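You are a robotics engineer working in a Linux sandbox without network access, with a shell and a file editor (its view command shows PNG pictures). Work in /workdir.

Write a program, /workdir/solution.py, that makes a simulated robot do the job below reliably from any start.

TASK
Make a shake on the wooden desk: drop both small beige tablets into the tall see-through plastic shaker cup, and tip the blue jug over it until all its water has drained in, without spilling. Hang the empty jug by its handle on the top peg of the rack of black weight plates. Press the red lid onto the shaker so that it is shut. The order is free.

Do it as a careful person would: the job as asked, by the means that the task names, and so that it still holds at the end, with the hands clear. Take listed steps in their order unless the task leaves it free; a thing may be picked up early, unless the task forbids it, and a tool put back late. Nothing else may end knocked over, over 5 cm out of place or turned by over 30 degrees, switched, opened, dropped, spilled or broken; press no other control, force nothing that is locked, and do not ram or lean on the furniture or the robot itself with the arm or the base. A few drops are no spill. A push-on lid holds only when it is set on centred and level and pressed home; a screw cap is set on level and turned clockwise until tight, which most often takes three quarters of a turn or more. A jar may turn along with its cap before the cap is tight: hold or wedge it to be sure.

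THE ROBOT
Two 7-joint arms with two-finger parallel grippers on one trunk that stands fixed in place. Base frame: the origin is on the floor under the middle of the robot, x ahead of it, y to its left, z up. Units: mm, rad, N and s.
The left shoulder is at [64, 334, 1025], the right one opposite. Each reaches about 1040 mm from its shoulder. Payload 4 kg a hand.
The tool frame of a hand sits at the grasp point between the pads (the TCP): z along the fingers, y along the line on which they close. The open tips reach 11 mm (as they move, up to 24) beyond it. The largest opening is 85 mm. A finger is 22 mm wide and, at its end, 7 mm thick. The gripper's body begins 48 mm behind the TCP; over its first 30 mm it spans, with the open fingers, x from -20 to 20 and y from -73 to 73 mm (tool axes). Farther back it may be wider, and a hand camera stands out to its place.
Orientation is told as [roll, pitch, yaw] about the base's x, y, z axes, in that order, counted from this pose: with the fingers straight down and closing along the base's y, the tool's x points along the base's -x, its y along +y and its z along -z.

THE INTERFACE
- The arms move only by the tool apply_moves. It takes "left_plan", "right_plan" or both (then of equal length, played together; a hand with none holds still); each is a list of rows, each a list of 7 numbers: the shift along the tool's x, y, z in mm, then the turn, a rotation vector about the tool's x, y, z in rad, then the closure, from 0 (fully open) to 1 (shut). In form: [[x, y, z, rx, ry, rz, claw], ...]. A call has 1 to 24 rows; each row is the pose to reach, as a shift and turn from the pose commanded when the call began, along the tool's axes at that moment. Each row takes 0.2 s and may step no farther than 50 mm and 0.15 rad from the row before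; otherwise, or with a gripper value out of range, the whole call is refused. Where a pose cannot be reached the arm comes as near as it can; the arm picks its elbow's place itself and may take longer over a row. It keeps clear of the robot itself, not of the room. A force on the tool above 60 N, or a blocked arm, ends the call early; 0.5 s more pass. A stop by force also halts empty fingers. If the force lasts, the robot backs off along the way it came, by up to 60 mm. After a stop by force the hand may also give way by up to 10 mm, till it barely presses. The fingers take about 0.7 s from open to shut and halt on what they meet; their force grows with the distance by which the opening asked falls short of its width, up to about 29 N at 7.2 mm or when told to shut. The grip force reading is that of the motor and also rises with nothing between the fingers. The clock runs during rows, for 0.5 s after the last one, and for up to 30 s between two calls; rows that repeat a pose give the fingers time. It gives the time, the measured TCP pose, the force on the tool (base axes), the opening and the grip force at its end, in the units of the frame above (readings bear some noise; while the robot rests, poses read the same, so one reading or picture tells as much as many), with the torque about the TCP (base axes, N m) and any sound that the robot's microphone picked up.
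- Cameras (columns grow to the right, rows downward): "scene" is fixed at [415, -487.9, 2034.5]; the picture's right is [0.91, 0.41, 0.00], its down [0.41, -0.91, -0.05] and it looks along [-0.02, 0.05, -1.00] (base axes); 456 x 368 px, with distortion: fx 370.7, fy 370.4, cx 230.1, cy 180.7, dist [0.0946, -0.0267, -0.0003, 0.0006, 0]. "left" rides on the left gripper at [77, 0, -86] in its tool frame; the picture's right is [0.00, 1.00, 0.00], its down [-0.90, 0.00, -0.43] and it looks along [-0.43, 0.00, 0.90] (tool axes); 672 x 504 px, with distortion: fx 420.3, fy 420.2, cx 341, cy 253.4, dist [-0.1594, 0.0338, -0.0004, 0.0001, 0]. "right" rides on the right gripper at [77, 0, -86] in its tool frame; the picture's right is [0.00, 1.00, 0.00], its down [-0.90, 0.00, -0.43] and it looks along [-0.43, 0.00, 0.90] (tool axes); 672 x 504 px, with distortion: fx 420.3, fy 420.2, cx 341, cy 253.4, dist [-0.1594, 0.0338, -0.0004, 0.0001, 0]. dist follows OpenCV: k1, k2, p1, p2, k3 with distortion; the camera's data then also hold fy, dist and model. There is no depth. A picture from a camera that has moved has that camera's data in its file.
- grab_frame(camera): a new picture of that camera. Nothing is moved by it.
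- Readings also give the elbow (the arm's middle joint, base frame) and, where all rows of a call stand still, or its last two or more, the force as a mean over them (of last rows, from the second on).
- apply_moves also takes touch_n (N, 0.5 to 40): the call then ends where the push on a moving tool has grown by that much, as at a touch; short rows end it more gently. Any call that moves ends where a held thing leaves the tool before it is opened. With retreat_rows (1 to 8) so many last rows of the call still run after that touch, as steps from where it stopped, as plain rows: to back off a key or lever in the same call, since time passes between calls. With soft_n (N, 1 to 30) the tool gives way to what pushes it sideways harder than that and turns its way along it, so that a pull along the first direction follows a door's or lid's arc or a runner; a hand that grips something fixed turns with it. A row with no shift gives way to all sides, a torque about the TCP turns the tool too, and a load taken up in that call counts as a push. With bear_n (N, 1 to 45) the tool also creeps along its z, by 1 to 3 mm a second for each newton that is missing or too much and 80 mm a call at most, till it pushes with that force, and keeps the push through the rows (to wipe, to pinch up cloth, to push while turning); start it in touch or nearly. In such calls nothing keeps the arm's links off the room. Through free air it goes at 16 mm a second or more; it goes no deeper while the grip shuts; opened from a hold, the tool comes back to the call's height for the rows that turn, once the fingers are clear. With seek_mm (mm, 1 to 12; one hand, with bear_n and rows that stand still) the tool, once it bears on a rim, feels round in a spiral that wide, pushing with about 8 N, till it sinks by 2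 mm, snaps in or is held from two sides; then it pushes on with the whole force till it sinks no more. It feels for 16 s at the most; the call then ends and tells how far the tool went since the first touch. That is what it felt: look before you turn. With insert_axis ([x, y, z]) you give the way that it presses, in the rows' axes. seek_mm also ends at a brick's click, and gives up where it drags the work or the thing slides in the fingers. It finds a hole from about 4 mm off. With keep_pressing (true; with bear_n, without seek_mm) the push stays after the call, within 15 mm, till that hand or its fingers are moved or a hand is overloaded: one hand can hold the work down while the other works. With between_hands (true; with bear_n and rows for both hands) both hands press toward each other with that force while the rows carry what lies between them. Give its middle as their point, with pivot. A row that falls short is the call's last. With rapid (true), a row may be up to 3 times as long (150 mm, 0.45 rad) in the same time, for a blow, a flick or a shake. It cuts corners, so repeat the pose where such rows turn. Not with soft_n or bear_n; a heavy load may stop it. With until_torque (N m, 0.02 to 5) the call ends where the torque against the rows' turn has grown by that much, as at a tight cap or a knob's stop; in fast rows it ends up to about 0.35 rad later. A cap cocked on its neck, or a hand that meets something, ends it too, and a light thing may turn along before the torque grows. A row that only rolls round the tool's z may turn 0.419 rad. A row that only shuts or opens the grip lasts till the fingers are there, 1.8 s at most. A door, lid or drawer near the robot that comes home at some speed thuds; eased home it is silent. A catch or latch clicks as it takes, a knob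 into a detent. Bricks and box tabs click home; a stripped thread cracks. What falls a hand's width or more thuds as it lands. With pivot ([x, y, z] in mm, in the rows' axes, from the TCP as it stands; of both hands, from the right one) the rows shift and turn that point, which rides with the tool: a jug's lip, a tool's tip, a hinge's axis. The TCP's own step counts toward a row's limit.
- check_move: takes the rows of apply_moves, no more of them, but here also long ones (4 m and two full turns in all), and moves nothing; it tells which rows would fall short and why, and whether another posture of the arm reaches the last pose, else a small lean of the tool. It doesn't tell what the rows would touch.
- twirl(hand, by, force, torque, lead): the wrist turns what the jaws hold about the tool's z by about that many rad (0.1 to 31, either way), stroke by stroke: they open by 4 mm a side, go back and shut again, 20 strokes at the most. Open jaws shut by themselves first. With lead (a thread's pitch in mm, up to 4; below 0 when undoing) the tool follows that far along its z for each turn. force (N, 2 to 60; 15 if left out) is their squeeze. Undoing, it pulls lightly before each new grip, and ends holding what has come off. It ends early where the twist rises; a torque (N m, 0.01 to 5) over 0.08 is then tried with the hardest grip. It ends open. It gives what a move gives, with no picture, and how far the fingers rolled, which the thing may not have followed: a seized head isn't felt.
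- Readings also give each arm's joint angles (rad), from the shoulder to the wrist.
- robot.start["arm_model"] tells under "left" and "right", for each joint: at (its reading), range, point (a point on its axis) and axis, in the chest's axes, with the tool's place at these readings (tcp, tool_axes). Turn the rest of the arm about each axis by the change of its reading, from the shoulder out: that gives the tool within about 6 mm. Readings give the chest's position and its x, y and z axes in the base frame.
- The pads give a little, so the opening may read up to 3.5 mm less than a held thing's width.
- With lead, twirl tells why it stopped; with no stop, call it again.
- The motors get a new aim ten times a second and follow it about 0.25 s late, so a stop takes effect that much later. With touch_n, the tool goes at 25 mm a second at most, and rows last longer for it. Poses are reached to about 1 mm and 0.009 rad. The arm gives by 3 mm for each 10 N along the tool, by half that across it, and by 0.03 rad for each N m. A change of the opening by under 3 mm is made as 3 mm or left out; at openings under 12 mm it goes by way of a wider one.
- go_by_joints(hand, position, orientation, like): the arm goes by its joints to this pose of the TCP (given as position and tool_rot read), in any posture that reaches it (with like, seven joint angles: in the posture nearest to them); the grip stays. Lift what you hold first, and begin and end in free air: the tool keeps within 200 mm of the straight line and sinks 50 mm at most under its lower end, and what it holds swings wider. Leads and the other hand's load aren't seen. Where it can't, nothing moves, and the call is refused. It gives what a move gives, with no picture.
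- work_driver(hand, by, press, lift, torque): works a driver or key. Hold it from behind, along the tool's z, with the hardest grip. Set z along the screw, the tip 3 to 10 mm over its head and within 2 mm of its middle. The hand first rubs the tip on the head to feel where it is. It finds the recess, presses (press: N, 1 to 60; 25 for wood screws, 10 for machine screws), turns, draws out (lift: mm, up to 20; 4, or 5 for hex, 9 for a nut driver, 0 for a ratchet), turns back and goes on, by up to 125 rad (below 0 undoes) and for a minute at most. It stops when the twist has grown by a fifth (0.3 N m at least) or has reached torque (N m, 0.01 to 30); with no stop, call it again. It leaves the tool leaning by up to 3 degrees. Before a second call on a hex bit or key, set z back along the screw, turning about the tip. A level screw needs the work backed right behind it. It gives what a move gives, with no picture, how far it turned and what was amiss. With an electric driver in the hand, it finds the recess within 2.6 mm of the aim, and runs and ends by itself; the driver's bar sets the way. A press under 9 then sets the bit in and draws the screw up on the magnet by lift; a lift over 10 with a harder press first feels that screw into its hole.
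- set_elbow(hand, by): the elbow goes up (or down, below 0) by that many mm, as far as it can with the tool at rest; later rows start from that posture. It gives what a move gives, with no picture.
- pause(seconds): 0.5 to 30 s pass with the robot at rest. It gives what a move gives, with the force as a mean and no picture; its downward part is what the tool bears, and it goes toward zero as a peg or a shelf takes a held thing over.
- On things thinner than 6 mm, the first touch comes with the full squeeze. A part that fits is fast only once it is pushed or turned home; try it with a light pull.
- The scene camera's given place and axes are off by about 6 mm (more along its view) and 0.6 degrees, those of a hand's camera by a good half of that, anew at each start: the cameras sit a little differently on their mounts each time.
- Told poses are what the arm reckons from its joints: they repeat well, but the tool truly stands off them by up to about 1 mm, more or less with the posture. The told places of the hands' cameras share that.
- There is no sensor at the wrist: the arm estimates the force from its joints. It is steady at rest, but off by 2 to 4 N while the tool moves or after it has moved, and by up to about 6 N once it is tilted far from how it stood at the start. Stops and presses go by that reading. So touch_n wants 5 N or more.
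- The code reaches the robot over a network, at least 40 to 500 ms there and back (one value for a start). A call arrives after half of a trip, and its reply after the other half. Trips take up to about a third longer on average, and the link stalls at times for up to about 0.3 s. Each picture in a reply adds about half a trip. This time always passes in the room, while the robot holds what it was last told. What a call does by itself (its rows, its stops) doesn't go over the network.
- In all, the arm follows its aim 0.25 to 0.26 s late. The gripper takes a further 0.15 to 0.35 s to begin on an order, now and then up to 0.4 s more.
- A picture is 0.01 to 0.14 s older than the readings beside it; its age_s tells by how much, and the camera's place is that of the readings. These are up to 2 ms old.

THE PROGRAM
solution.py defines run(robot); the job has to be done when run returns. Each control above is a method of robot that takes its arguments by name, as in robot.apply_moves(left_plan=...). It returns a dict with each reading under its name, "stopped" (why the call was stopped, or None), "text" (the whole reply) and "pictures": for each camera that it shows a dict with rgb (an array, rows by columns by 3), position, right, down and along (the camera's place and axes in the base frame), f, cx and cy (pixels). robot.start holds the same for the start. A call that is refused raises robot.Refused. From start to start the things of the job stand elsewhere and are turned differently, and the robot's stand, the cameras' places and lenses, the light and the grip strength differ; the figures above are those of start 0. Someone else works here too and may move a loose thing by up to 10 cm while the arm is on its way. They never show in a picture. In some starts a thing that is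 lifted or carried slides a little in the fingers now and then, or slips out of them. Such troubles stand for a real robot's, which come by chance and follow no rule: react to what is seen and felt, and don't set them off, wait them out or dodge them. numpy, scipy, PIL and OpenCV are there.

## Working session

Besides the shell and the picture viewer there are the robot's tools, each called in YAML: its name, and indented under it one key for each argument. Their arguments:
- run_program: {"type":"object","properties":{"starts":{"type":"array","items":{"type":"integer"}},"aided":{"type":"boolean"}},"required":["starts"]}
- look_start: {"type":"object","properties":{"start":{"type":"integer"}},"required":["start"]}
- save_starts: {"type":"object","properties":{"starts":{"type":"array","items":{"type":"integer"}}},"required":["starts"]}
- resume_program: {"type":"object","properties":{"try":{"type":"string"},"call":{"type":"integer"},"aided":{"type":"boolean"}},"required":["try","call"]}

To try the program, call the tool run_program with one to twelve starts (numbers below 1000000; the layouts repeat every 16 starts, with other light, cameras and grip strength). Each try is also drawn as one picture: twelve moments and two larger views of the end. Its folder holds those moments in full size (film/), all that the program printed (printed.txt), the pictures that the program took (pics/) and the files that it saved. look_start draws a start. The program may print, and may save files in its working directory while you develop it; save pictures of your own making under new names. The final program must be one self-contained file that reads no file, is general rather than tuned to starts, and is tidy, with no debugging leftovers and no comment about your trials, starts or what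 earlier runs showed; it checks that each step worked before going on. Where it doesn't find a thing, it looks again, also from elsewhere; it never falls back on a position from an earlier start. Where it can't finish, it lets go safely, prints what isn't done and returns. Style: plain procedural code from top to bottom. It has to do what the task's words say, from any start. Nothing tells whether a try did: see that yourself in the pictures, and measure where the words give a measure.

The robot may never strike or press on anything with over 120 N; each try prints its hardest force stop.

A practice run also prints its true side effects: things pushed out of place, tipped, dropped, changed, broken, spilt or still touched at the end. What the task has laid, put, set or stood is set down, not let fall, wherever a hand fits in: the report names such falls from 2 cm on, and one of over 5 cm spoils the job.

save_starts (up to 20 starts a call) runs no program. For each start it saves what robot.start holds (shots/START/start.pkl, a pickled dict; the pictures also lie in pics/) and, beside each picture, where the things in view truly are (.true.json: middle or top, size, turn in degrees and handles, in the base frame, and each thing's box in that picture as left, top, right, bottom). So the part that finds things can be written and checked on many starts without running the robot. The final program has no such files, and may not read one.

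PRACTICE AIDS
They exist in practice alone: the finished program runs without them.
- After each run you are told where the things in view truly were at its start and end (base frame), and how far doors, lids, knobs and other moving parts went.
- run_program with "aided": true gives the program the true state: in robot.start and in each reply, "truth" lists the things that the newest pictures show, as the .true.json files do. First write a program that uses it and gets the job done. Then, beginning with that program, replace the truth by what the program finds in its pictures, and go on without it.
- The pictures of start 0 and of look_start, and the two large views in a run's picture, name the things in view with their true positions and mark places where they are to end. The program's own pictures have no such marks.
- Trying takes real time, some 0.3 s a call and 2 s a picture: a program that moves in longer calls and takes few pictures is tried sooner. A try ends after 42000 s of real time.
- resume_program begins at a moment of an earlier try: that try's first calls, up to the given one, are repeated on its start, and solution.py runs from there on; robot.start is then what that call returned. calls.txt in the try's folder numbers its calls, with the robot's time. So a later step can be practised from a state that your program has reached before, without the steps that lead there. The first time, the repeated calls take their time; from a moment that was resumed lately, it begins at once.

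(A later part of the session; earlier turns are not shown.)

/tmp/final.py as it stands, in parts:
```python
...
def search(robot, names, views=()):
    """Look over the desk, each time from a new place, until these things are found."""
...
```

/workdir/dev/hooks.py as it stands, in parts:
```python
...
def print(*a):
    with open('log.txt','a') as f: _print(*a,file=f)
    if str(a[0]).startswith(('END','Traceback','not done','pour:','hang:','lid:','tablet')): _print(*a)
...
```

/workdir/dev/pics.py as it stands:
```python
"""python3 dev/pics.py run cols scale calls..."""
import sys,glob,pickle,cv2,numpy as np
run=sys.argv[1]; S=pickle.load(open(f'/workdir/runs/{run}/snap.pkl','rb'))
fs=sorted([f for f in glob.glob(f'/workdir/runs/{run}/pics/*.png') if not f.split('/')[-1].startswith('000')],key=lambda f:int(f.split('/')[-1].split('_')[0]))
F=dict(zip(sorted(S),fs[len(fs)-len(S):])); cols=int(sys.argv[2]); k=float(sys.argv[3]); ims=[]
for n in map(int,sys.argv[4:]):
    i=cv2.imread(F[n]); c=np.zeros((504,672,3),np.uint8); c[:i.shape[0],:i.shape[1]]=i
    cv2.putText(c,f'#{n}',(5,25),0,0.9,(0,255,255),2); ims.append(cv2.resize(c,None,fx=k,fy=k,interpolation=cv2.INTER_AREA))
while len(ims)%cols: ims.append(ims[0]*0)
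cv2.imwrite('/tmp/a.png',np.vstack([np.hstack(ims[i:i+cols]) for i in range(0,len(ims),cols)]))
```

run_program:
  starts: [66,69,70,71,74,75,76,77,78,79]

```text
start 66: the program ran to its end; ended at 347 s after 167 calls; force stops 0; side effects: none; picture: runs/023_start66/film.png
truly, at the start (base frame, mm): whey tablet middle [351.0, -668.0, 788.0], turned 46.0 degrees; shaker top [241.0, -709.0, 788.0], turned 167.0 degrees; whey tablet middle [625.0, -737.0, 788.0], turned -77.0 degrees; milk jug middle [427.0, -682.0, 830.0], turned -95.0 degrees; shaker cup middle [241.0, -709.0, 855.0], turned 167.0 degrees; plate tree top peg top [585.0, -120.0, 1132.0], turned -90.0 degrees; weight plate middle [627.0, -120.0, 1117.0], turned -90.0 degrees; weight plate middle [653.0, -120.0, 1117.0], turned -90.0 degrees; weight plate middle [618.0, -120.0, 897.0], turned -90.0 degrees; weight plate middle [650.0, -120.0, 897.0], turned -90.0 degrees
truly, at the end (base frame, mm): shaker top [243.0, -709.0, 788.0], turned 167.0 degrees; whey tablet middle [236.0, -714.0, 796.0], turned -161.0 degrees; milk jug middle [551.0, -120.0, 1081.0], turned 90.0 degrees; shaker cup middle [243.0, -709.0, 855.0], turned 167.0 degrees; plate tree top peg top [585.0, -120.0, 1132.0], turned -90.0 degrees; shaker lid middle [243.0, -709.0, 947.0], turned 30.0 degrees
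truly, parts that move: spray booth lamp switch slides from 0 (shut) to 16 (open) mm: 0 at the start, 0 to 0 on the way, 0 at the end; spray booth fan switch slides from 0 (shut) to 16 (open) mm: 0 at the start, 0 to 0 on the way, 0 at the end; coin counter zero button slides from 0 (shut) to 2 (open) mm: -0 at the start, -0 to -0 on the way, -0 at the end
END ['hang', 'lid', 'pour', 'tablet 1', 'tablet 2'] t=347 calls 167 pics 48 cpu 29

start 69: the program ran to its end; ended at 370 s after 190 calls; force stops 0; side effects: none; picture: runs/023_start69/film.png
truly, at the start (base frame, mm): whey tablet middle [846.0, -142.0, 788.0], turned 21.0 degrees; shaker top [754.0, -236.0, 788.0], turned -154.0 degrees; whey tablet middle [918.0, -98.0, 788.0], turned 126.0 degrees; milk jug middle [788.0, -97.0, 830.0], turned -138.0 degrees; shaker cup middle [754.0, -236.0, 855.0], turned -154.0 degrees; plate tree top peg top [463.0, 364.0, 1132.0], turned -45.0 degrees; weight plate middle [493.0, 394.0, 1117.0], turned -45.0 degrees; weight plate middle [511.0, 412.0, 1117.0], turned -45.0 degrees; weight plate middle [487.0, 387.0, 897.0], turned -45.0 degrees
truly, at the end (base frame, mm): whey tablet middle [767.0, -239.0, 803.0], turned 60.0 degrees; shaker top [753.0, -234.0, 788.0], turned -154.0 degrees; whey tablet middle [750.0, -235.0, 803.0], turned 61.0 degrees; milk jug middle [440.0, 340.0, 1081.0], turned 135.0 degrees; shaker cup middle [753.0, -234.0, 855.0], turned -154.0 degrees; plate tree top peg top [463.0, 364.0, 1132.0], turned -45.0 degrees; weight plate middle [493.0, 394.0, 1117.0], turned -45.0 degrees; weight plate middle [511.0, 412.0, 1117.0], turned -45.0 degrees; primer can button middle [290.0, -644.0, 933.0], slid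 to -0.0 (shut 0.0, open 4.0); weight plate middle [487.0, 387.0, 897.0], turned -45.0 degrees; primer can middle [290.0, -644.0, 851.0], turned 45.0 degrees; weight plate middle [509.0, 410.0, 897.0], turned -45.0 degrees; brush glass middle [403.0, -516.0, 822.0], turned 45.0 degrees; paint pot lid middle [410.0, -651.0, 819.0], turned -135.0 degrees; paint pot lid middle [375.0, -686.0, 819.0], turned -135.0 degrees
truly, parts that move: primer can button slides from 0 (shut) to 4 (open) mm: -0 at the start, -0 to -0 on the way, -0 at the end; spray booth lamp switch slides from 0 (shut) to 16 (open) mm: 0 at the start, 0 to 0 on the way, 0 at the end; spray booth fan switch slides from 0 (shut) to 16 (open) mm: 0 at the start, 0 to 0 on the way, 0 at the end; coin counter zero button slides from 0 (shut) to 2 (open) mm: -0 at the start, -0 to -0 on the way, -0 at the end
hang: the right arm found no way
END ['hang', 'lid', 'pour', 'tablet 1', 'tablet 2'] t=370 calls 190 pics 57 cpu 31

start 70: the program ran to its end; ended at 597 s after 315 calls; force stops 0; side effects: none; picture: runs/023_start70/film.png
truly, at the start (base frame, mm): whey tablet middle [733.0, -296.0, 788.0], turned 82.0 degrees; shaker top [677.0, -233.0, 788.0], turned -61.0 degrees; whey tablet middle [984.0, -66.0, 788.0], turned -167.0 degrees; milk jug middle [836.0, -143.0, 830.0], turned 48.0 degrees; shaker cup middle [677.0, -233.0, 855.0], turned -61.0 degrees; plate tree top peg top [499.0, 400.0, 1132.0], turned -45.0 degrees; primer can button middle [325.0, -608.0, 933.0], slid to -0.0 (shut 0.0, open 4.0); weight plate middle [528.0, 429.0, 1117.0], turned -45.0 degrees; primer can middle [325.0, -608.0, 851.0], turned 45.0 degrees; weight plate middle [547.0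, 448.0, 1117.0], turned -45.0 degrees; paint pot lid middle [375.0, -686.0, 819.0], turned -135.0 degrees; paint pot lid middle [339.0, -721.0, 819.0], turned -135.0 degrees; paint pot lid middle [410.0, -651.0, 819.0], turned -135.0 degrees; sanding block middle [226.0, -693.0, 795.0], turned 45.0 degrees; paint pot lid middle [445.0, -615.0, 819.0], turned -135.0 degrees; paint pot middle [375.0, -686.0, 796.0], turned -135.0 degrees
truly, at the end (base frame, mm): whey tablet middle [685.0, -245.0, 803.0], turned 20.0 degrees; whey tablet middle [664.0, -228.0, 796.0], turned 168.0 degrees; milk jug middle [810.0, -132.0, 830.0], turned 105.0 degrees; shaker cup middle [677.0, -234.0, 855.0], turned -61.0 degrees; plate tree top peg top [499.0, 400.0, 1132.0], turned -45.0 degrees; primer can button middle [325.0, -608.0, 933.0], slid to -0.0 (shut 0.0, open 4.0); weight plate middle [528.0, 429.0, 1117.0], turned -45.0 degrees; weight plate middle [547.0, 448.0, 1117.0], turned -45.0 degrees; primer can middle [325.0, -608.0, 851.0], turned 45.0 degrees; weight plate middle [522.0, 423.0, 897.0], turned -45.0 degrees; brush glass middle [438.0, -481.0, 822.0], turned 45.0 degrees; weight plate middle [544.0, 445.0, 897.0], turned -45.0 degrees; sanding block middle [226.0, -693.0, 795.0], turned 45.0 degrees; paint pot lid middle [445.0, -615.0, 819.0], turned -135.0 degrees; paint pot lid middle [410.0, -651.0, 819.0], turned -135.0 degrees; paint pot lid middle [375.0, -686.0, 819.0], turned -135.0 degrees
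truly, parts that move: primer can button slides from 0 (shut) to 4 (open) mm: -0 at the start, -0 to -0 on the way, -0 at the end; spray booth lamp switch slides from 0 (shut) to 16 (open) mm: 0 at the start, 0 to 0 on the way, 0 at the end; spray booth fan switch slides from 0 (shut) to 16 (open) mm: 0 at the start, 0 to 0 on the way, 0 at the end; coin counter zero button slides from 0 (shut) to 2 (open) mm: -0 at the start, -0 to -0 on the way, -0 at the end
pour: the shaker is not where it was
pour: the shaker is not where it was
pour: the shaker is not where it was
pour: the shaker is not where it was
pour: the shaker is not where it was
pour: the shaker is not where it was
pour: the shaker is not where it was
pour: the shaker is not where it was
not done: pouring the water in
not done: hanging the jug up
not done: pressing the lid on
END ['tablet 1', 'tablet 2'] t=597 calls 315 pics 106 cpu 55

start 71: the program ran to its end; ended at 375 s after 194 calls; force stops 0; side effects: none; picture: runs/023_start71/film.png
truly, at the start (base frame, mm): whey tablet middle [749.0, -173.0, 788.0], turned 15.0 degrees; shaker top [680.0, -225.0, 788.0], turned -141.0 degrees; whey tablet middle [953.0, 154.0, 788.0], turned -21.0 degrees; milk jug middle [829.0, -80.0, 830.0], turned -108.0 degrees; shaker cup middle [680.0, -225.0, 855.0], turned -141.0 degrees; plate tree top peg top [463.0, 435.0, 1132.0], turned -45.0 degrees; weight plate middle [493.0, 464.0, 1117.0], turned -45.0 degrees; weight plate middle [511.0, 483.0, 1117.0], turned -45.0 degrees
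truly, at the end (base frame, mm): whey tablet middle [684.0, -221.0, 812.0], turned 4.0 degrees; shaker top [682.0, -222.0, 788.0], turned -141.0 degrees; whey tablet middle [686.0, -221.0, 796.0], turned -73.0 degrees; milk jug middle [439.0, 410.0, 1081.0], turned 125.0 degrees; shaker cup middle [682.0, -222.0, 855.0], turned -141.0 degrees; plate tree top peg top [463.0, 435.0, 1132.0], turned -45.0 degrees; primer can button middle [290.0, -573.0, 933.0], slid to -0.0 (shut 0.0, open 4.0); weight plate middle [493.0, 464.0, 1117.0], turned -45.0 degrees; weight plate middle [511.0, 483.0, 1117.0], turned -45.0 degrees; primer can middle [290.0, -573.0, 851.0], turned 45.0 degrees; weight plate middle [487.0, 458.0, 897.0], turned -45.0 degrees; brush glass middle [403.0, -446.0, 822.0], turned 45.0 degrees; weight plate middle [509.0, 481.0, 897.0], turned -45.0 degrees; paint pot lid middle [410.0, -580.0, 819.0], turned -135.0 degrees; paint pot lid middle [375.0, -615.0, 819.0], turned -135.0 degrees; paint pot lid middle [339.0, -651.0, 819.0], turned -135.0 degrees
truly, parts that move: primer can button slides from 0 (shut) to 4 (open) mm: -0 at the start, -0 to -0 on the way, -0 at the end; spray booth lamp switch slides from 0 (shut) to 16 (open) mm: 0 at the start, 0 to 0 on the way, 0 at the end; spray booth fan switch slides from 0 (shut) to 16 (open) mm: 0 at the start, 0 to 0 on the way, 0 at the end; coin counter zero button slides from 0 (shut) to 2 (open) mm: -0 at the start, -0 to -0 on the way, -0 at the end; card shredder power switch slides from 0 (shut) to 16 (open) mm: 0 at the start, 0 to 0 on the way, 0 at the end
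pour: the jug has slid in the fingers
pour: the jug has slid in the fingers
END ['hang', 'lid', 'pour', 'tablet 1', 'tablet 2'] t=374 calls 194 pics 60 cpu 30

start 74: the program ran to its end; ended at 301 s after 151 calls; force stops 0; side effects: none; picture: runs/023_start74/film.png
truly, at the start (base frame, mm): whey tablet middle [430.0, -651.0, 788.0], turned 13.0 degrees; shaker top [332.0, -660.0, 788.0], turned 115.0 degrees; whey tablet middle [748.0, -651.0, 788.0], turned -144.0 degrees; milk jug middle [566.0, -699.0, 830.0], turned -8.0 degrees; shaker cup middle [332.0, -660.0, 855.0], turned 115.0 degrees; plate tree top peg top [635.0, -70.0, 1132.0], turned -90.0 degrees; weight plate middle [677.0, -70.0, 1117.0], turned -90.0 degrees; weight plate middle [703.0, -70.0, 1117.0], turned -90.0 degrees; weight plate middle [668.0, -70.0, 897.0], turned -90.0 degrees; weight plate middle [700.0, -70.0, 897.0], turned -90.0 degrees
truly, at the end (base frame, mm): milk jug middle [601.0, -70.0, 1081.0], turned 90.0 degrees; shaker cup middle [332.0, -658.0, 855.0], turned 115.0 degrees; plate tree top peg top [635.0, -70.0, 1132.0], turned -90.0 degrees; shaker lid middle [332.0, -658.0, 947.0], turned -15.0 degrees; pound coin middle [139.0, -646.0, 785.0], turned 70.0 degrees; fifty pence coin middle [174.0, -660.0, 785.0], turned 0.0 degrees; coin dish middle [150.0, -670.0, 787.0], turned 0.0 degrees; ten pence coin middle [127.0, -682.0, 785.0], turned 140.0 degrees
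truly, parts that move: spray booth lamp switch slides from 0 (shut) to 16 (open) mm: 0 at the start, 0 to 0 on the way, 0 at the end; spray booth fan switch slides from 0 (shut) to 16 (open) mm: 0 at the start, 0 to 0 on the way, 0 at the end; coin counter zero button slides from 0 (shut) to 2 (open) mm: -0 at the start, -0 to -0 on the way, -0 at the end
END ['hang', 'lid', 'pour', 'tablet 1', 'tablet 2'] t=301 calls 151 pics 47 cpu 27

start 75: the program ran to its end; ended at 554 s after 279 calls; force stops 0; side effects: none; picture: runs/023_start75/film.png
truly, at the start (base frame, mm): whey tablet middle [683.0, -192.0, 788.0], turned -137.0 degrees; shaker top [650.0, -289.0, 788.0], turned -46.0 degrees; whey tablet middle [962.0, 38.0, 788.0], turned -110.0 degrees; milk jug middle [823.0, -133.0, 830.0], turned -15.0 degrees; shaker cup middle [650.0, -289.0, 855.0], turned -46.0 degrees; plate tree top peg top [499.0, 399.0, 1132.0], turned -45.0 degrees; weight plate middle [528.0, 429.0, 1117.0], turned -45.0 degrees; weight plate middle [547.0, 447.0, 1117.0], turned -45.0 degrees
truly, at the end (base frame, mm): whey tablet middle [665.0, -297.0, 803.0], turned -136.0 degrees; shaker top [651.0, -287.0, 788.0], turned -46.0 degrees; whey tablet middle [642.0, -286.0, 796.0], turned -163.0 degrees; milk jug middle [474.0, 375.0, 1081.0], turned 135.0 degrees; shaker cup middle [651.0, -287.0, 855.0], turned -46.0 degrees; plate tree top peg top [499.0, 399.0, 1132.0], turned -45.0 degrees; weight plate middle [528.0, 429.0, 1117.0], turned -45.0 degrees; weight plate middle [547.0, 447.0, 1117.0], turned -45.0 degrees; primer can middle [325.0, -608.0, 851.0], turned 45.0 degrees; weight plate middle [522.0, 423.0, 897.0], turned -45.0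 degrees; brush glass middle [438.0, -481.0, 822.0], turned 45.0 degrees; weight plate middle [545.0, 445.0, 897.0], turned -45.0 degrees; sanding block middle [226.0, -693.0, 795.0], turned 45.0 degrees; paint pot lid middle [445.0, -615.0, 819.0], turned -135.0 degrees; paint pot lid middle [410.0, -651.0, 819.0], turned -135.0 degrees
truly, parts that move: spray booth lamp switch slides from 0 (shut) to 16 (open) mm: 0 at the start, 0 to 0 on the way, 0 at the end; spray booth fan switch slides from 0 (shut) to 16 (open) mm: 0 at the start, 0 to 0 on the way, 0 at the end; coin counter zero button slides from 0 (shut) to 2 (open) mm: -0 at the start, -0 to -0 on the way, -0 at the end
hang: the handle did not go onto the peg
hang: the handle did not go onto the peg
END ['hang', 'lid', 'pour', 'tablet 1', 'tablet 2'] t=554 calls 279 pics 83 cpu 37

start 76: the program ran to its end; ended at 522 s after 281 calls; force stops 0; side effects: none; picture: runs/023_start76/film.png
truly, at the start (base frame, mm): whey tablet middle [736.0, -137.0, 788.0], turned 120.0 degrees; shaker top [693.0, -212.0, 788.0], turned 141.0 degrees; whey tablet middle [1005.0, 150.0, 788.0], turned 129.0 degrees; milk jug middle [860.0, -44.0, 830.0], turned 129.0 degrees; shaker cup middle [693.0, -212.0, 855.0], turned 141.0 degrees; plate tree top peg top [534.0, 435.0, 1132.0], turned -45.0 degrees; weight plate middle [564.0, 464.0, 1117.0], turned -45.0 degrees; weight plate middle [582.0, 483.0, 1117.0], turned -45.0 degrees
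truly, at the end (base frame, mm): whey tablet middle [703.0, -232.0, 803.0], turned -149.0 degrees; shaker top [694.0, -216.0, 788.0], turned 142.0 degrees; whey tablet middle [693.0, -210.0, 796.0], turned 47.0 degrees; milk jug middle [509.0, 410.0, 1081.0], turned 125.0 degrees; shaker cup middle [694.0, -216.0, 855.0], turned 142.0 degrees; plate tree top peg top [534.0, 435.0, 1132.0], turned -45.0 degrees; primer can button middle [361.0, -573.0, 933.0], slid to -0.0 (shut 0.0, open 4.0); weight plate middle [564.0, 464.0, 1117.0], turned -45.0 degrees; primer can middle [361.0, -573.0, 851.0], turned 45.0 degrees; weight plate middle [582.0, 483.0, 1117.0], turned -45.0 degrees; brush glass middle [474.0, -446.0, 822.0], turned 45.0 degrees; weight plate middle [557.0, 458.0, 897.0], turned -45.0 degrees; sanding block middle [261.0, -658.0, 795.0], turned 45.0 degrees; paint pot lid middle [445.0, -615.0, 819.0], turned -135.0 degrees; paint pot lid middle [410.0, -651.0, 819.0], turned -135.0 degrees; weight plate middle [580.0, 481.0, 897.0], turned -45.0 degrees
truly, parts that move: primer can button slides from 0 (shut) to 4 (open) mm: -0 at the start, -0 to -0 on the way, -0 at the end; spray booth lamp switch slides from 0 (shut) to 16 (open) mm: 0 at the start, 0 to 0 on the way, 0 at the end; spray booth fan switch slides from 0 (shut) to 16 (open) mm: 0 at the start, 0 to 0 on the way, 0 at the end; coin counter zero button slides from 0 (shut) to 2 (open) mm: -0 at the start, -0 to -0 on the way, -0 at the end; card shredder power switch slides from 0 (shut) to 16 (open) mm: 0 at the start, 0 to 0 on the way, 0 at the end
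hang: the handle did not go onto the peg
hang: the handle did not go onto the peg
END ['hang', 'lid', 'pour', 'tablet 1', 'tablet 2'] t=522 calls 281 pics 86 cpu 36

start 77: the program ran to its end; ended at 390 s after 205 calls; force stops 0; side effects: none; picture: runs/023_start77/film.png
truly, at the start (base frame, mm): whey tablet middle [695.0, -175.0, 788.0], turned 155.0 degrees; shaker top [659.0, -289.0, 788.0], turned -22.0 degrees; whey tablet middle [983.0, 35.0, 788.0], turned 80.0 degrees; milk jug middle [825.0, -150.0, 830.0], turned -6.0 degrees; shaker cup middle [659.0, -289.0, 855.0], turned -22.0 degrees; plate tree top peg top [463.0, 364.0, 1132.0], turned -45.0 degrees; weight plate middle [493.0, 394.0, 1117.0], turned -45.0 degrees; weight plate middle [511.0, 412.0, 1117.0], turned -45.0 degrees; weight plate middle [487.0, 387.0, 897.0], turned -45.0 degrees
truly, at the end (base frame, mm): whey tablet middle [659.0, -278.0, 812.0], turned 145.0 degrees; shaker top [658.0, -286.0, 788.0], turned -22.0 degrees; whey tablet middle [657.0, -280.0, 796.0], turned 41.0 degrees; milk jug middle [440.0, 340.0, 1081.0], turned 125.0 degrees; shaker cup middle [658.0, -286.0, 855.0], turned -22.0 degrees; plate tree top peg top [463.0, 364.0, 1132.0], turned -45.0 degrees; weight plate middle [493.0, 394.0, 1117.0], turned -45.0 degrees; weight plate middle [511.0, 412.0, 1117.0], turned -45.0 degrees; primer can button middle [290.0, -644.0, 933.0], slid to -0.0 (shut 0.0, open 4.0); weight plate middle [487.0, 387.0, 897.0], turned -45.0 degrees; primer can middle [290.0, -644.0, 851.0], turned 45.0 degrees; weight plate middle [509.0, 410.0, 897.0], turned -45.0 degrees; brush glass middle [403.0, -516.0, 822.0], turned 45.0 degrees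; paint pot lid middle [410.0, -651.0, 819.0], turned -135.0 degrees; paint pot lid middle [375.0, -686.0, 819.0], turned -135.0 degrees
truly, parts that move: primer can button slides from 0 (shut) to 4 (open) mm: -0 at the start, -0 to -0 on the way, -0 at the end; spray booth lamp switch slides from 0 (shut) to 16 (open) mm: 0 at the start, 0 to 0 on the way, 0 at the end; spray booth fan switch slides from 0 (shut) to 16 (open) mm: 0 at the start, 0 to 0 on the way, 0 at the end; coin counter zero button slides from 0 (shut) to 2 (open) mm: -0 at the start, -0 to -0 on the way, -0 at the end
END ['hang', 'lid', 'pour', 'tablet 1', 'tablet 2'] t=390 calls 205 pics 58 cpu 32

start 78: the program ran to its end; ended at 448 s after 206 calls; force stops 0; side effects: spilled 70 ml or g; something was spilt; picture: runs/023_start78/film.png
truly, at the start (base frame, mm): whey tablet middle [783.0, -273.0, 788.0], turned -177.0 degrees; shaker top [679.0, -324.0, 788.0], turned 76.0 degrees; whey tablet middle [850.0, -94.0, 788.0], turned -82.0 degrees; milk jug middle [837.0, -220.0, 830.0], turned 137.0 degrees; shaker cup middle [679.0, -324.0, 855.0], turned 76.0 degrees; plate tree top peg top [499.0, 329.0, 1132.0], turned -45.0 degrees; weight plate middle [528.0, 358.0, 1117.0], turned -45.0 degrees; weight plate middle [547.0, 377.0, 1117.0], turned -45.0 degrees; weight plate middle [522.0, 352.0, 897.0], turned -45.0 degrees
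truly, at the end (base frame, mm): whey tablet middle [680.0, -339.0, 812.0], turned 121.0 degrees; shaker top [679.0, -324.0, 788.0], turned 76.0 degrees; whey tablet middle [674.0, -329.0, 796.0], turned -104.0 degrees; milk jug middle [769.0, -324.0, 835.0], turned 14.0 degrees; shaker cup middle [679.0, -324.0, 855.0], turned 76.0 degrees; plate tree top peg top [499.0, 329.0, 1132.0], turned -45.0 degrees; weight plate middle [528.0, 358.0, 1117.0], turned -45.0 degrees; weight plate middle [547.0, 377.0, 1117.0], turned -45.0 degrees; primer can button middle [325.0, -679.0, 933.0], slid to -0.0 (shut 0.0, open 4.0); weight plate middle [522.0, 352.0, 897.0], turned -45.0 degrees; primer can middle [325.0, -679.0, 851.0], turned 45.0 degrees; weight plate middle [545.0, 375.0, 897.0], turned -45.0 degrees; brush glass middle [438.0, -552.0, 822.0], turned 45.0 degrees
truly, parts that move: primer can button slides from 0 (shut) to 4 (open) mm: -0 at the start, -0 to -0 on the way, -0 at the end; spray booth lamp switch slides from 0 (shut) to 16 (open) mm: 0 at the start, 0 to 0 on the way, 0 at the end; spray booth fan switch slides from 0 (shut) to 16 (open) mm: 0 at the start, 0 to 0 on the way, 0 at the end; coin counter zero button slides from 0 (shut) to 2 (open) mm: -0 at the start, -0 to -0 on the way, -0 at the end
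pour: the shaker is not where it was
pour: the right hand stopped short: stopped in row 11 (right hand): the held thing left the tool; the commanded pose is now the measured one
pour: cannot find: jug
pour: cannot find: jug
pour: cannot find: jug
pour: cannot find: jug
pour: cannot find: jug
pour: cannot find: jug
not done: pouring the water in
not done: hanging the jug up
not done: pressing the lid on
END ['tablet 1', 'tablet 2'] t=448 calls 206 pics 71 cpu 55

start 79: the program ran to its end; ended at 318 s after 156 calls; force stops 0; side effects: none; picture: runs/023_start79/film.png
truly, at the start (base frame, mm): whey tablet middle [338.0, -671.0, 788.0], turned -39.0 degrees; shaker top [222.0, -660.0, 788.0], turned -86.0 degrees; whey tablet middle [577.0, -642.0, 788.0], turned 78.0 degrees; milk jug middle [423.0, -611.0, 830.0], turned 73.0 degrees; shaker cup middle [222.0, -660.0, 855.0], turned -86.0 degrees; plate tree top peg top [585.0, -20.0, 1132.0], turned -90.0 degrees; weight plate middle [627.0, -20.0, 1117.0], turned -90.0 degrees; weight plate middle [653.0, -20.0, 1117.0], turned -90.0 degrees; weight plate middle [618.0, -20.0, 897.0], turned -90.0 degrees; weight plate middle [650.0, -20.0, 897.0], turned -90.0 degrees
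truly, at the end (base frame, mm): shaker top [225.0, -660.0, 788.0], turned -85.0 degrees; milk jug middle [552.0, -20.0, 1081.0], turned 90.0 degrees; shaker cup middle [225.0, -660.0, 855.0], turned -85.0 degrees; plate tree top peg top [585.0, -20.0, 1132.0], turned -90.0 degrees; shaker lid middle [225.0, -660.0, 947.0], turned 0.0 degrees; fifty pence coin middle [124.0, -610.0, 785.0], turned 0.0 degrees; pound coin middle [89.0, -596.0, 785.0], turned 70.0 degrees; coin dish middle [100.0, -620.0, 787.0], turned 0.0 degrees; two pence coin middle [112.0, -643.0, 785.0], turned -150.0 degrees; ten pence coin middle [77.0, -632.0, 785.0], turned 140.0 degrees
truly, parts that move: spray booth lamp switch slides from 0 (shut) to 16 (open) mm: 0 at the start, 0 to 0 on the way, 0 at the end; spray booth fan switch slides from 0 (shut) to 16 (open) mm: 0 at the start, 0 to 0 on the way, 0 at the end; coin counter zero button slides from 0 (shut) to 2 (open) mm: -0 at the start, -0 to -0 on the way, -0 at the end; card shredder power switch slides from 0 (shut) to 16 (open) mm: 0 at the start, 0 to 0 on the way, 0 at the end
END ['hang', 'lid', 'pour', 'tablet 1', 'tablet 2'] t=318 calls 156 pics 48 cpu 32
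```

```bash
cd /workdir; sed -n '/===== pour/,$p' runs/023_start78/log.txt | cut -c1-220 | head -90
```

```text
===== pour [] t=106
  -- take ['jug'] t=106
  begin right 30/45 cost 2.0
#52 116.8 apply r rows2  desk[-371.6  -75.2  135.6] op85.1/0.0 F[-2.1 -1.   0.6] slack1.07  
#53 look right 0.86 [-3.1 -0.   3.2] 
    seen: jug [-340.1 -125.9]  moved0.9   scores [0.29, 0.89, 0.0]
#54 119.2 apply r rows4  desk[-371.5  -75.2  135.7] op85.1/0.0 F[-2.9 -1.2 -0.1] slack1.07  
#55 122.2 apply r rows10 touch desk[-353.4 -105.   100.7] op85.1/0.0 F[-2.3 -1.4  0.3] slack1.18  
#56 look right 0.86 [-3.1 -0.   3.2] 
      fit jug 0.78 [ 0.  -0.1 -0.1] [ 0.  0. -0.]
#57 125.1 apply r rows8 touch desk[-339.9 -125.4   75.1] op85.1/0.0 F[-3.5 -2.1 -0.2] slack1.23  
#58 look right 0.86 [-3.1 -0.   3.2] 
      fit jug 0.79 [ 0.3  0.3 -0.1] [ 0.   0.  -0.4]
#59 127.7 apply r rows2  desk[-340.1 -125.7   75.8] op66.4/38.2 F[-2.9 -1.5  0. ] slack1.23  
#60 129.8 apply r rows7  desk[-339.7 -125.9   95.2] op66.4/38.3 F[-2.5 -0.7 -2. ] slack1.22  
#61 look right 0.86 [-3.1 -0.   3.2] 
    grip change [-0.1  0.2  0.3] [0.  0.2 0.1] tilt 0.4 [0.73] water 1
#62 133.6 apply r rows14  desk[-350.3 -113.9  238. ] op66.4/39.1 F[-0.8 -2.  -2.3] slack1.08  
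#63 137.1 apply r rows14  desk[-453.4    2.3  237.7] op66.4/38.4 F[ 0.1  0.  -2.7] slack0.79  
#64 look right 0.86 [-3.1 -0.   3.2] 
    seen: lid [-557.2 -222.5]  moved0.7   scores [0.62, 0.9]
  -- withdraw ['right'] t=137
#65 141.0 apply r rows13  desk[-445.9   32.7  369.9] op64.1/38.0 F[-2.6  1.4 -4.4] slack0.45  
#66 look right 0.86 [-3.1 -0.   3.2] 
    seen: lid [-557.1 -222.4]  moved0.1   scores [0.72, 0.77]
pour: the shaker is not where it was
===== recover [] t=141
#67 146.7 apply r rows22  desk[-399.3  -55.2  110.3] op64.1/38.5 F[-2.1  1.1 -3.7] slack0.74  
  brought set the jug down cost 3.3 13
  -- set_down ['right'] t=147
#68 148.2 apply r rows4  desk[-399.3  -55.   110.7] op64.1/38.6 F[-2.3  1.1 -3.7] slack0.74  
#69 look right 0.86 [-3.1 -0.   3.2] 
    grip change [-3.9 -0.1  4.1] [-1.4 -0.2  1.3] tilt 0.2 [0.2, 0.82] water 1
#70 150.0 apply r rows4  desk[-399.9  -54.6  101.1] op64.1/38.2 F[-2.5  1.3 -2.6] slack0.81  
#71 look right 0.86 [-3.1 -0.   3.2] 
    grip change [-0. -0.  0.] [-0.2 -0.   0.3] tilt 0.2 [0.81] water 1
#72 152.4 apply r rows7 touch desk[-399.9  -54.9   87.2] op64.1/38.4 F[-1.8 -0.5 -3.3] slack0.82  
#73 155.3 apply r rows15 touch desk[-399.   -54.7   81.6] op64.1/38.7 F[-2.2  0.  -2.1] slack0.82 stopped in row 11 (right hand): the force on the tool changed by as much as was asked; the commanded pose now  
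#74 156.8 apply r rows2  desk[-398.9  -54.6   81.7] op85.1/0.1 F[-2.5  0.5 -1. ] slack0.82  
#75 159.9 apply r rows12  desk[-381.3    2.2  141.6] op85.1/0.1 F[-1.2  0.4  0.5] slack0.70  
#76 look right 0.86 [-3.1 -0.   3.2] 
    seen: cup [-526.8  -70.8]  moved0.0 | jug [-399.9  -54.8]  moved0.2 | lid [-557.1 -221.6]  moved0.8   scores [0.97, 0.89, 0.86]
  -- withdraw ['right'] t=160
#77 163.6 apply r rows10  desk[-382.1    2.4  241.8] op85.1/0.0 F[-1.4  0.  -0.6] slack0.49  
===== pour [] t=164
  begin right 0/180 cost 0.1
#79 look right 0.86 [-3.1 -0.   3.2] 
    seen: jug [-400.   -55.2]  moved0.4 | lid [-557.3 -222.4]  moved0.7   scores [0.88, 0.91, 0.78]
  begin right 0/180 cost 0.3
#81 look right 0.86 [-3.1 -0.   3.2] 
    seen: jug [-400.3  -55.1]  moved0.4   scores [0.59, 0.92, 0.0]
  begin right 0/180 cost 0.4
#84 look right 0.86 [-3.1 -0.   3.2] 
    seen: cup [-526.1  -72.6]  moved-1.0 | jug [-399.9  -55. ]  moved0.4 | lid [-557.4 -221.7]  moved0.7   scores [1.21, 0.82, 0.9]
  -- take ['jug'] t=178
  begin right 30/45 cost 2.6
#89 look right 0.86 [-3.1 -0.   3.2] 
    seen: cup [-526.3  -69.9]  moved2.7 | jug [-399.9  -54.4]  moved0.6 | lid [-557.  -221.1]  moved0.7   scores [0.99, 0.9, 0.87]
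#90 194.0 apply r rows4  desk[-379.1    1.5  135.3] op85.1/0.0 F[-2.7  0.6 -0.4] slack0.69  
#91 197.0 apply r rows10 touch desk[-391.5  -31.3  100.2] op85.1/0.0 F[-3.1  0.7  1.4] slack0.76  
#92 look right 0.86 [-3.1 -0.   3.2] 
      fit jug 0.81 [-0.2 -0.1  0.1] [ 0.  0. -0.]
#93 199.9 apply r rows8 touch desk[-399.8  -54.7   75. ] op85.1/0.1 F[-2.   1.2 -0.9] slack0.79  
#94 look right 0.86 [-3.1 -0.   3.2] 
      fit jug 0.81 [-0.  -0.1  0. ] [ 0.   0.  -0.5]
#95 202.4 apply r rows2  desk[-399.3  -54.5   75.5] op66.4/38.8 F[-1.7  1.3 -0.9] slack0.79  
#96 204.4 apply r rows7  desk[-399.9  -54.2   95.1] op66.4/38.5 F[-4.  -0.1 -3.2] slack0.78  
#97 look right 0.86 [-3.1 -0.   3.2] 
    grip change [0.2 0.1 0.3] [-0.2  0.   0.4] tilt 0.2 [0.75] water 1
#98 207.8 apply r rows16  desk[-399.6  -54.7  227.2] op12.9/1.7 F[-2.   1.   0.3] slack0.53 stopped in row 11 (right hand): the held thing left the tool; the commanded pose is now the measured one heard: thud
pour: the right hand stopped short: stopped in row 11 (right hand): the held thing left the tool; the commanded pose is now the measured one
===== recover [] t=208
#99 209.8 apply r rows2  desk[-399.6  -54.7  227.5] op85.1/0.1 F[-2.1  1.1  0.5] slack0.53  
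  -- withdraw ['right'] t=210
#100 211.7 apply r rows6  desk[-388.2  -25.3  259.8] op85.1/0.1 F[-1.8 -0.1  0.3] slack0.39  
===== pour [] t=212
  begin right 0/180 cost 0.6
#102 look right 0.86 [-3.1 -0.   3.2] 
    seen: cup [-526.9  -70.3]  moved0.6 | lid [-559.6 -223.9]  moved3.8   scores [1.36, 0.35, 0.79]
  begin right 0/180 cost 0.4
#104 look right 0.86 [-3.1 -0.   3.2] 
    seen:    scores [0.71, 0.0, 0.0]
  begin right 0/180 cost 0.9
#106 look right 0.86 [-3.1 -0.   3.2] 
    seen: cup [-526.9  -70.3]  moved0.0 | lid [-559.6 -223.6]  moved0.3   scores [0.97, 0.12, 0.87]
  begin right 0/180 cost 0.4
#108 look right 0.86 [-3.1 -0.   3.2] 
    seen: cup [-525.6  -69.8]  moved1.3 | lid [-559.2 -223.4]  moved0.4   scores [1.15, 0.27, 0.88]
  begin right 0/180 cost 2.2
#111 look right 0.86 [-3.1 -0.   3.2] 
```

```bash
cd /workdir; sed -n '/===== pour/,$p' runs/023_start70/log.txt | grep -v "apply r\|apply l" | cut -c1-170 | head -60
```

```text
===== pour [] t=98
  -- take ['jug'] t=98
  begin right 140/30 cost 4.0
#50 look right 0.83 [3.2 1.  1.8] 
    seen: jug [-359.2 -102.1]  moved1.3   scores [0.31, 0.88, 0.0]
#53 look right 0.83 [3.2 1.  1.8] 
      fit jug 0.82 [-0.1  0.1  0.3] [0.  0.  0.2]
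#55 look right 0.90 [3.2 1.  1.8] 
      fit jug 0.59 [-0.1  0.1  0.2] [0.  0.  0.3]
#58 look right 0.90 [3.2 1.  1.8] 
    grip change [ 0.2 -0.1  0.1] [ 0.3  0.8 -0.4] tilt 0.9 [0.8] water 1
  -- set_down ['right'] t=126
#61 look right 0.90 [3.2 1.  1.8] 
    grip change [-0.  -0.1  0.1] [ 0.2 -0.   0.3] tilt 0.6 [0.72] water 1
#63 look right 0.90 [3.2 1.  1.8] 
    grip change [-0.1 -0.1  0.2] [ 0.1 -0.1  0.1] tilt 0.2 [0.72] water 1
#68 look right 0.90 [3.2 1.  1.8] 
    seen: jug [-360.6  -56. ]  moved1.2   scores [0.17, 0.85, 0.0]
  -- take ['jug'] t=138
  begin right 30/45 cost 2.3
#73 look right 0.90 [3.2 1.  1.8] 
    seen: cup [-518.5  -54.4]  moved0.0 | jug [-360.2  -55.4]  moved0.7 | lid [-561.5 -219.9]  moved0.5   scores [0.97, 0.88, 0.78]
#76 look right 0.90 [3.2 1.  1.8] 
      fit jug 0.76 [-0.1  0.1  0.4] [ 0.   0.  -0.1]
#78 look right 0.90 [3.2 1.  1.8] 
      fit jug 0.78 [0.1 0.3 0.2] [0.  0.  0.1]
#81 look right 0.90 [3.2 1.  1.8] 
    grip change [-0.   0.2 -0.1] [0.1 0.2 0. ] tilt 0.1 [0.71] water 1
#83 look right 0.90 [3.2 1.  1.8] 
    seen: lid [-561.3 -221. ]  moved1.1   scores [0.65, 0.99]
  -- withdraw ['right'] t=168
#85 look right 0.90 [3.2 1.  1.8] 
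    seen: lid [-561.8 -221.6]  moved0.8   scores [0.6, 0.87]
pour: the shaker is not where it was
===== recover [] t=170
  brought set the jug down cost 3.3 58
  -- set_down ['right'] t=176
#88 look right 0.90 [3.2 1.  1.8] 
    grip change [-0. -0.  0.] [ 0.   0.1 -0. ] tilt 0.1 [0.77] water 1
#90 look right 0.90 [3.2 1.  1.8] 
    grip change [0. 0. 0.] [ 0.   0.2 -0. ] tilt 0.1 [0.76] water 1
#95 look right 0.90 [3.2 1.  1.8] 
    seen: jug [-360.   -55.1]  moved0.1 | lid [-561.6 -220.3]  moved1.3   scores [0.69, 0.9, 0.73]
  -- withdraw ['right'] t=188
===== pour [] t=192
  begin right 0/180 cost 0.1
#98 look right 0.90 [3.2 1.  1.8] 
    seen: cup [-516.6  -54.4]  moved-1.0 | jug [-359.9  -55.8]  moved0.6 | lid [-561.6 -220.7]  moved0.5   scores [1.25, 0.86, 0.84]
  -- take ['jug'] t=193
  begin right 30/45 cost 1.8
#100 look right 0.90 [3.2 1.  1.8] 
    seen: jug [-360.2  -55. ]  moved0.9 | lid [-561.7 -219.9]  moved0.8   scores [0.7, 0.87, 0.67]
#103 look right 0.90 [3.2 1.  1.8] 
      fit jug 0.77 [0.2 0.  0.3] [ 0.   0.  -0.1]
#105 look right 0.90 [3.2 1.  1.8] 
      fit jug 0.87 [0.2 0.  0.1] [0.  0.  0.1]
#108 look right 0.90 [3.2 1.  1.8] 
    grip change [ 0.3 -0.   0. ] [ 0.   0.2 -0.1] tilt 0.3 [0.72] water 1
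#110 look right 0.90 [3.2 1.  1.8] 
    seen: lid [-561.4 -220.9]  moved1.1   scores [0.63, 0.86]
```

```bash
cd /workdir; python3 dev/pics.py 023_start78 3 0.66 61 64 66 69 97 102; cp /tmp/a.png /tmp/b.png; python3 dev/pics.py 023_start70 3 0.66 83 85 110; python3 -c "
import cv2,numpy as np
cv2.imwrite('/tmp/a.png',np.vstack([cv2.imread('/tmp/b.png'),cv2.imread('/tmp/a.png')]))"
```

```text
(no output)
```

View /tmp/a.png

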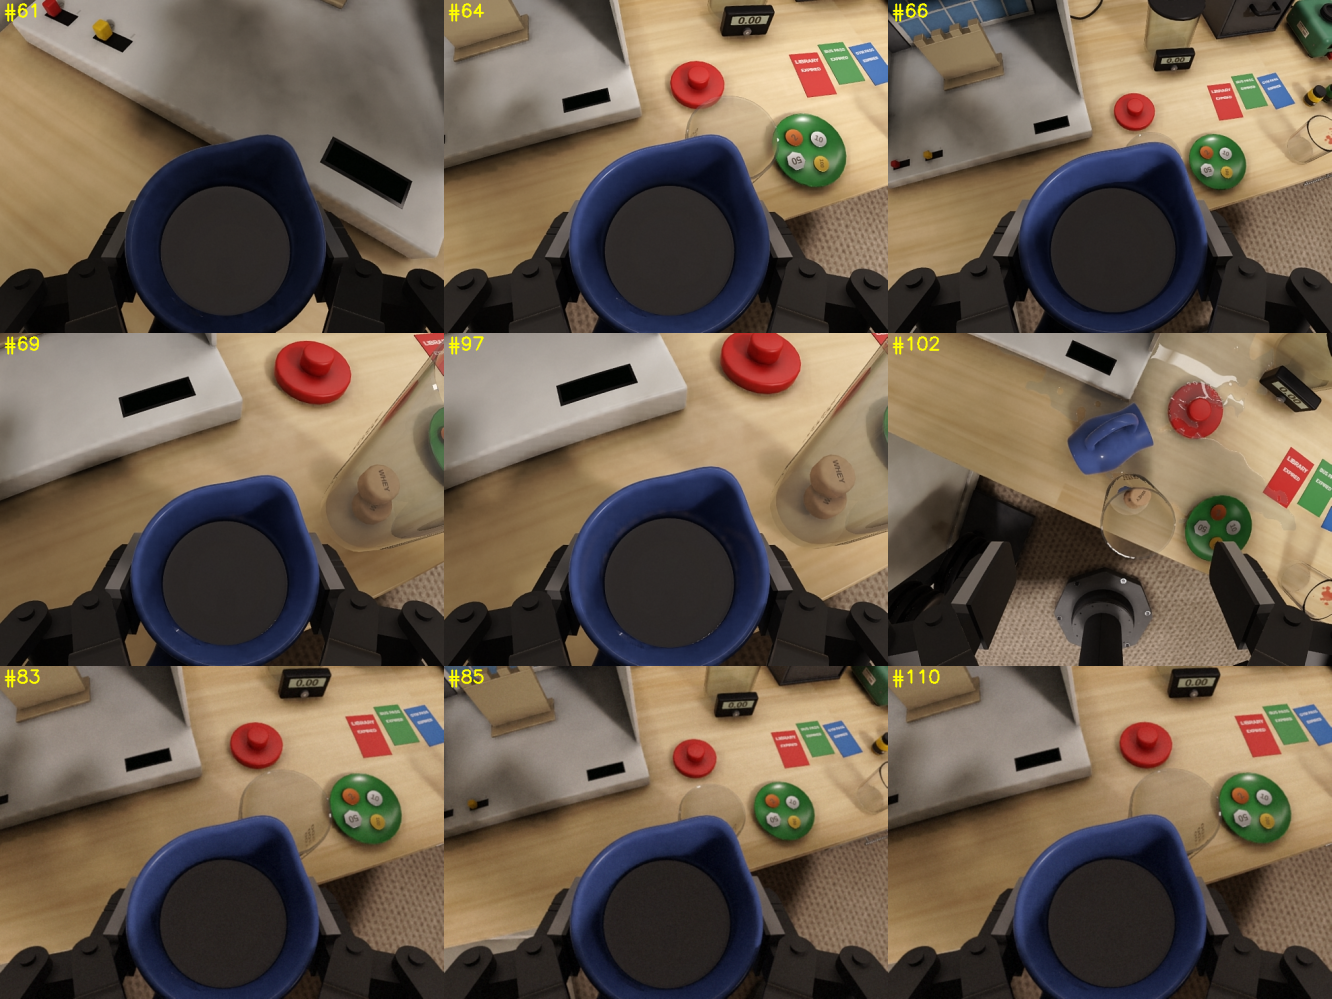

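```bash
cd /workdir; cat > dev/slides.py <<'E'
import sys,re,glob,os,numpy as np
for d in sys.argv[1:]:
    f=d+'/log.txt' if os.path.exists(d+'/log.txt') else d+'/printed.txt'
    o=[];g='';step='';F=0;n=0;lifts=0
    for l in open(f):
        if l.startswith('====='): step=l.split()[1]
        if l.startswith('  begin') and '/180' not in l: g=l.split()[2]
        m=re.search(r'op[\d.]+/([\d.]+)',l)
        if m: F=max(F,float(m.group(1)))
        if l.startswith('#'): n=l.split()[0]
        if 'left the tool' in l and l.startswith('#'): o.append(f'{n} {step[:4]} {g} OUT')
        m=re.search(r'grip change \[(.*?)\] \[(.*?)\] tilt ([\d.]+)',l)
        if m:
            a=np.array(m.group(1).split(),float);b=np.array(m.group(2).split(),float)
            if np.linalg.norm(a)>2.3 or np.linalg.norm(b)>3: o.append(f'{n} {step[:4]} {g} t{float(m.group(3)):.0f} {np.linalg.norm(a):.0f}mm/{np.linalg.norm(b):.0f}°')
    print(d.split('/')[-1],'%.0fN'%F,' | '.join(o))
E
python3 dev/slides.py runs/022_* runs/023_*; ls runs
```

```text
022_start48 25N #64 pour 0/30 t4 8mm/4° | #114 pour 0/30 t4 4mm/4° | #119 pour 0/30 t0 2mm/0°
022_start49 24N #88 pour 330/15 t3 4mm/3° | #121 hang 150/15 t0 5mm/1° | #125 hang 150/15 t60 4mm/4° | #147 hang 150/15 t0 4mm/1° | #152 hang 150/15 t52 9mm/14° | #174 hang 150/15 t2 20mm/2° | #199 hang 140/15 t59 8mm/6° | #251 clos 240/0 t4 9mm/4° | #253 clos 240/0 t0 3mm/0°
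022_start51 25N 
022_start52 42N #113 pour 345/30 t1 6mm/1°
022_start56 42N 
022_start57 38N 
023_start66 24N 
023_start69 25N 
023_start70 28N 
023_start71 25N #60 pour 345/45 t5 5mm/5° | #66 pour 345/45 t24 6mm/15° | #73 reco 345/45 t3 2mm/3° | #75 reco 345/45 t0 2mm/0° | #97 pour 345/45 t0 3mm/0° | #119 pour 345/45 t5 5mm/5° | #129 pour 345/45 t4 11mm/4° | #154 hang 220/15 t72 4mm/5°
023_start74 39N 
023_start75 24N 
023_start76 40N 
023_start77 28N 
023_start78 39N #69 reco 30/45 t0 6mm/2° | #98 pour 30/45 OUT
023_start79 35N 
002_start1
003_start8
004_start12
005_start12
006_start3
007_start16
007_start18
007_start20
007_start21
007_start22
007_start25
007_start27
007_start28
008_start0
008_start13
009_start13
010_start0
011_start0
013_start2
014_start13
014_start2
015_start37
015_start38
015_start39
015_start43
016_start39
017_start39
018_start39
019_start2
020_start2
021_start2
022_start48
022_start49
022_start51
022_start52
022_start56
022_start57
023_start66
023_start69
023_start70
023_start71
023_start74
023_start75
023_start76
023_start77
023_start78
023_start79
```

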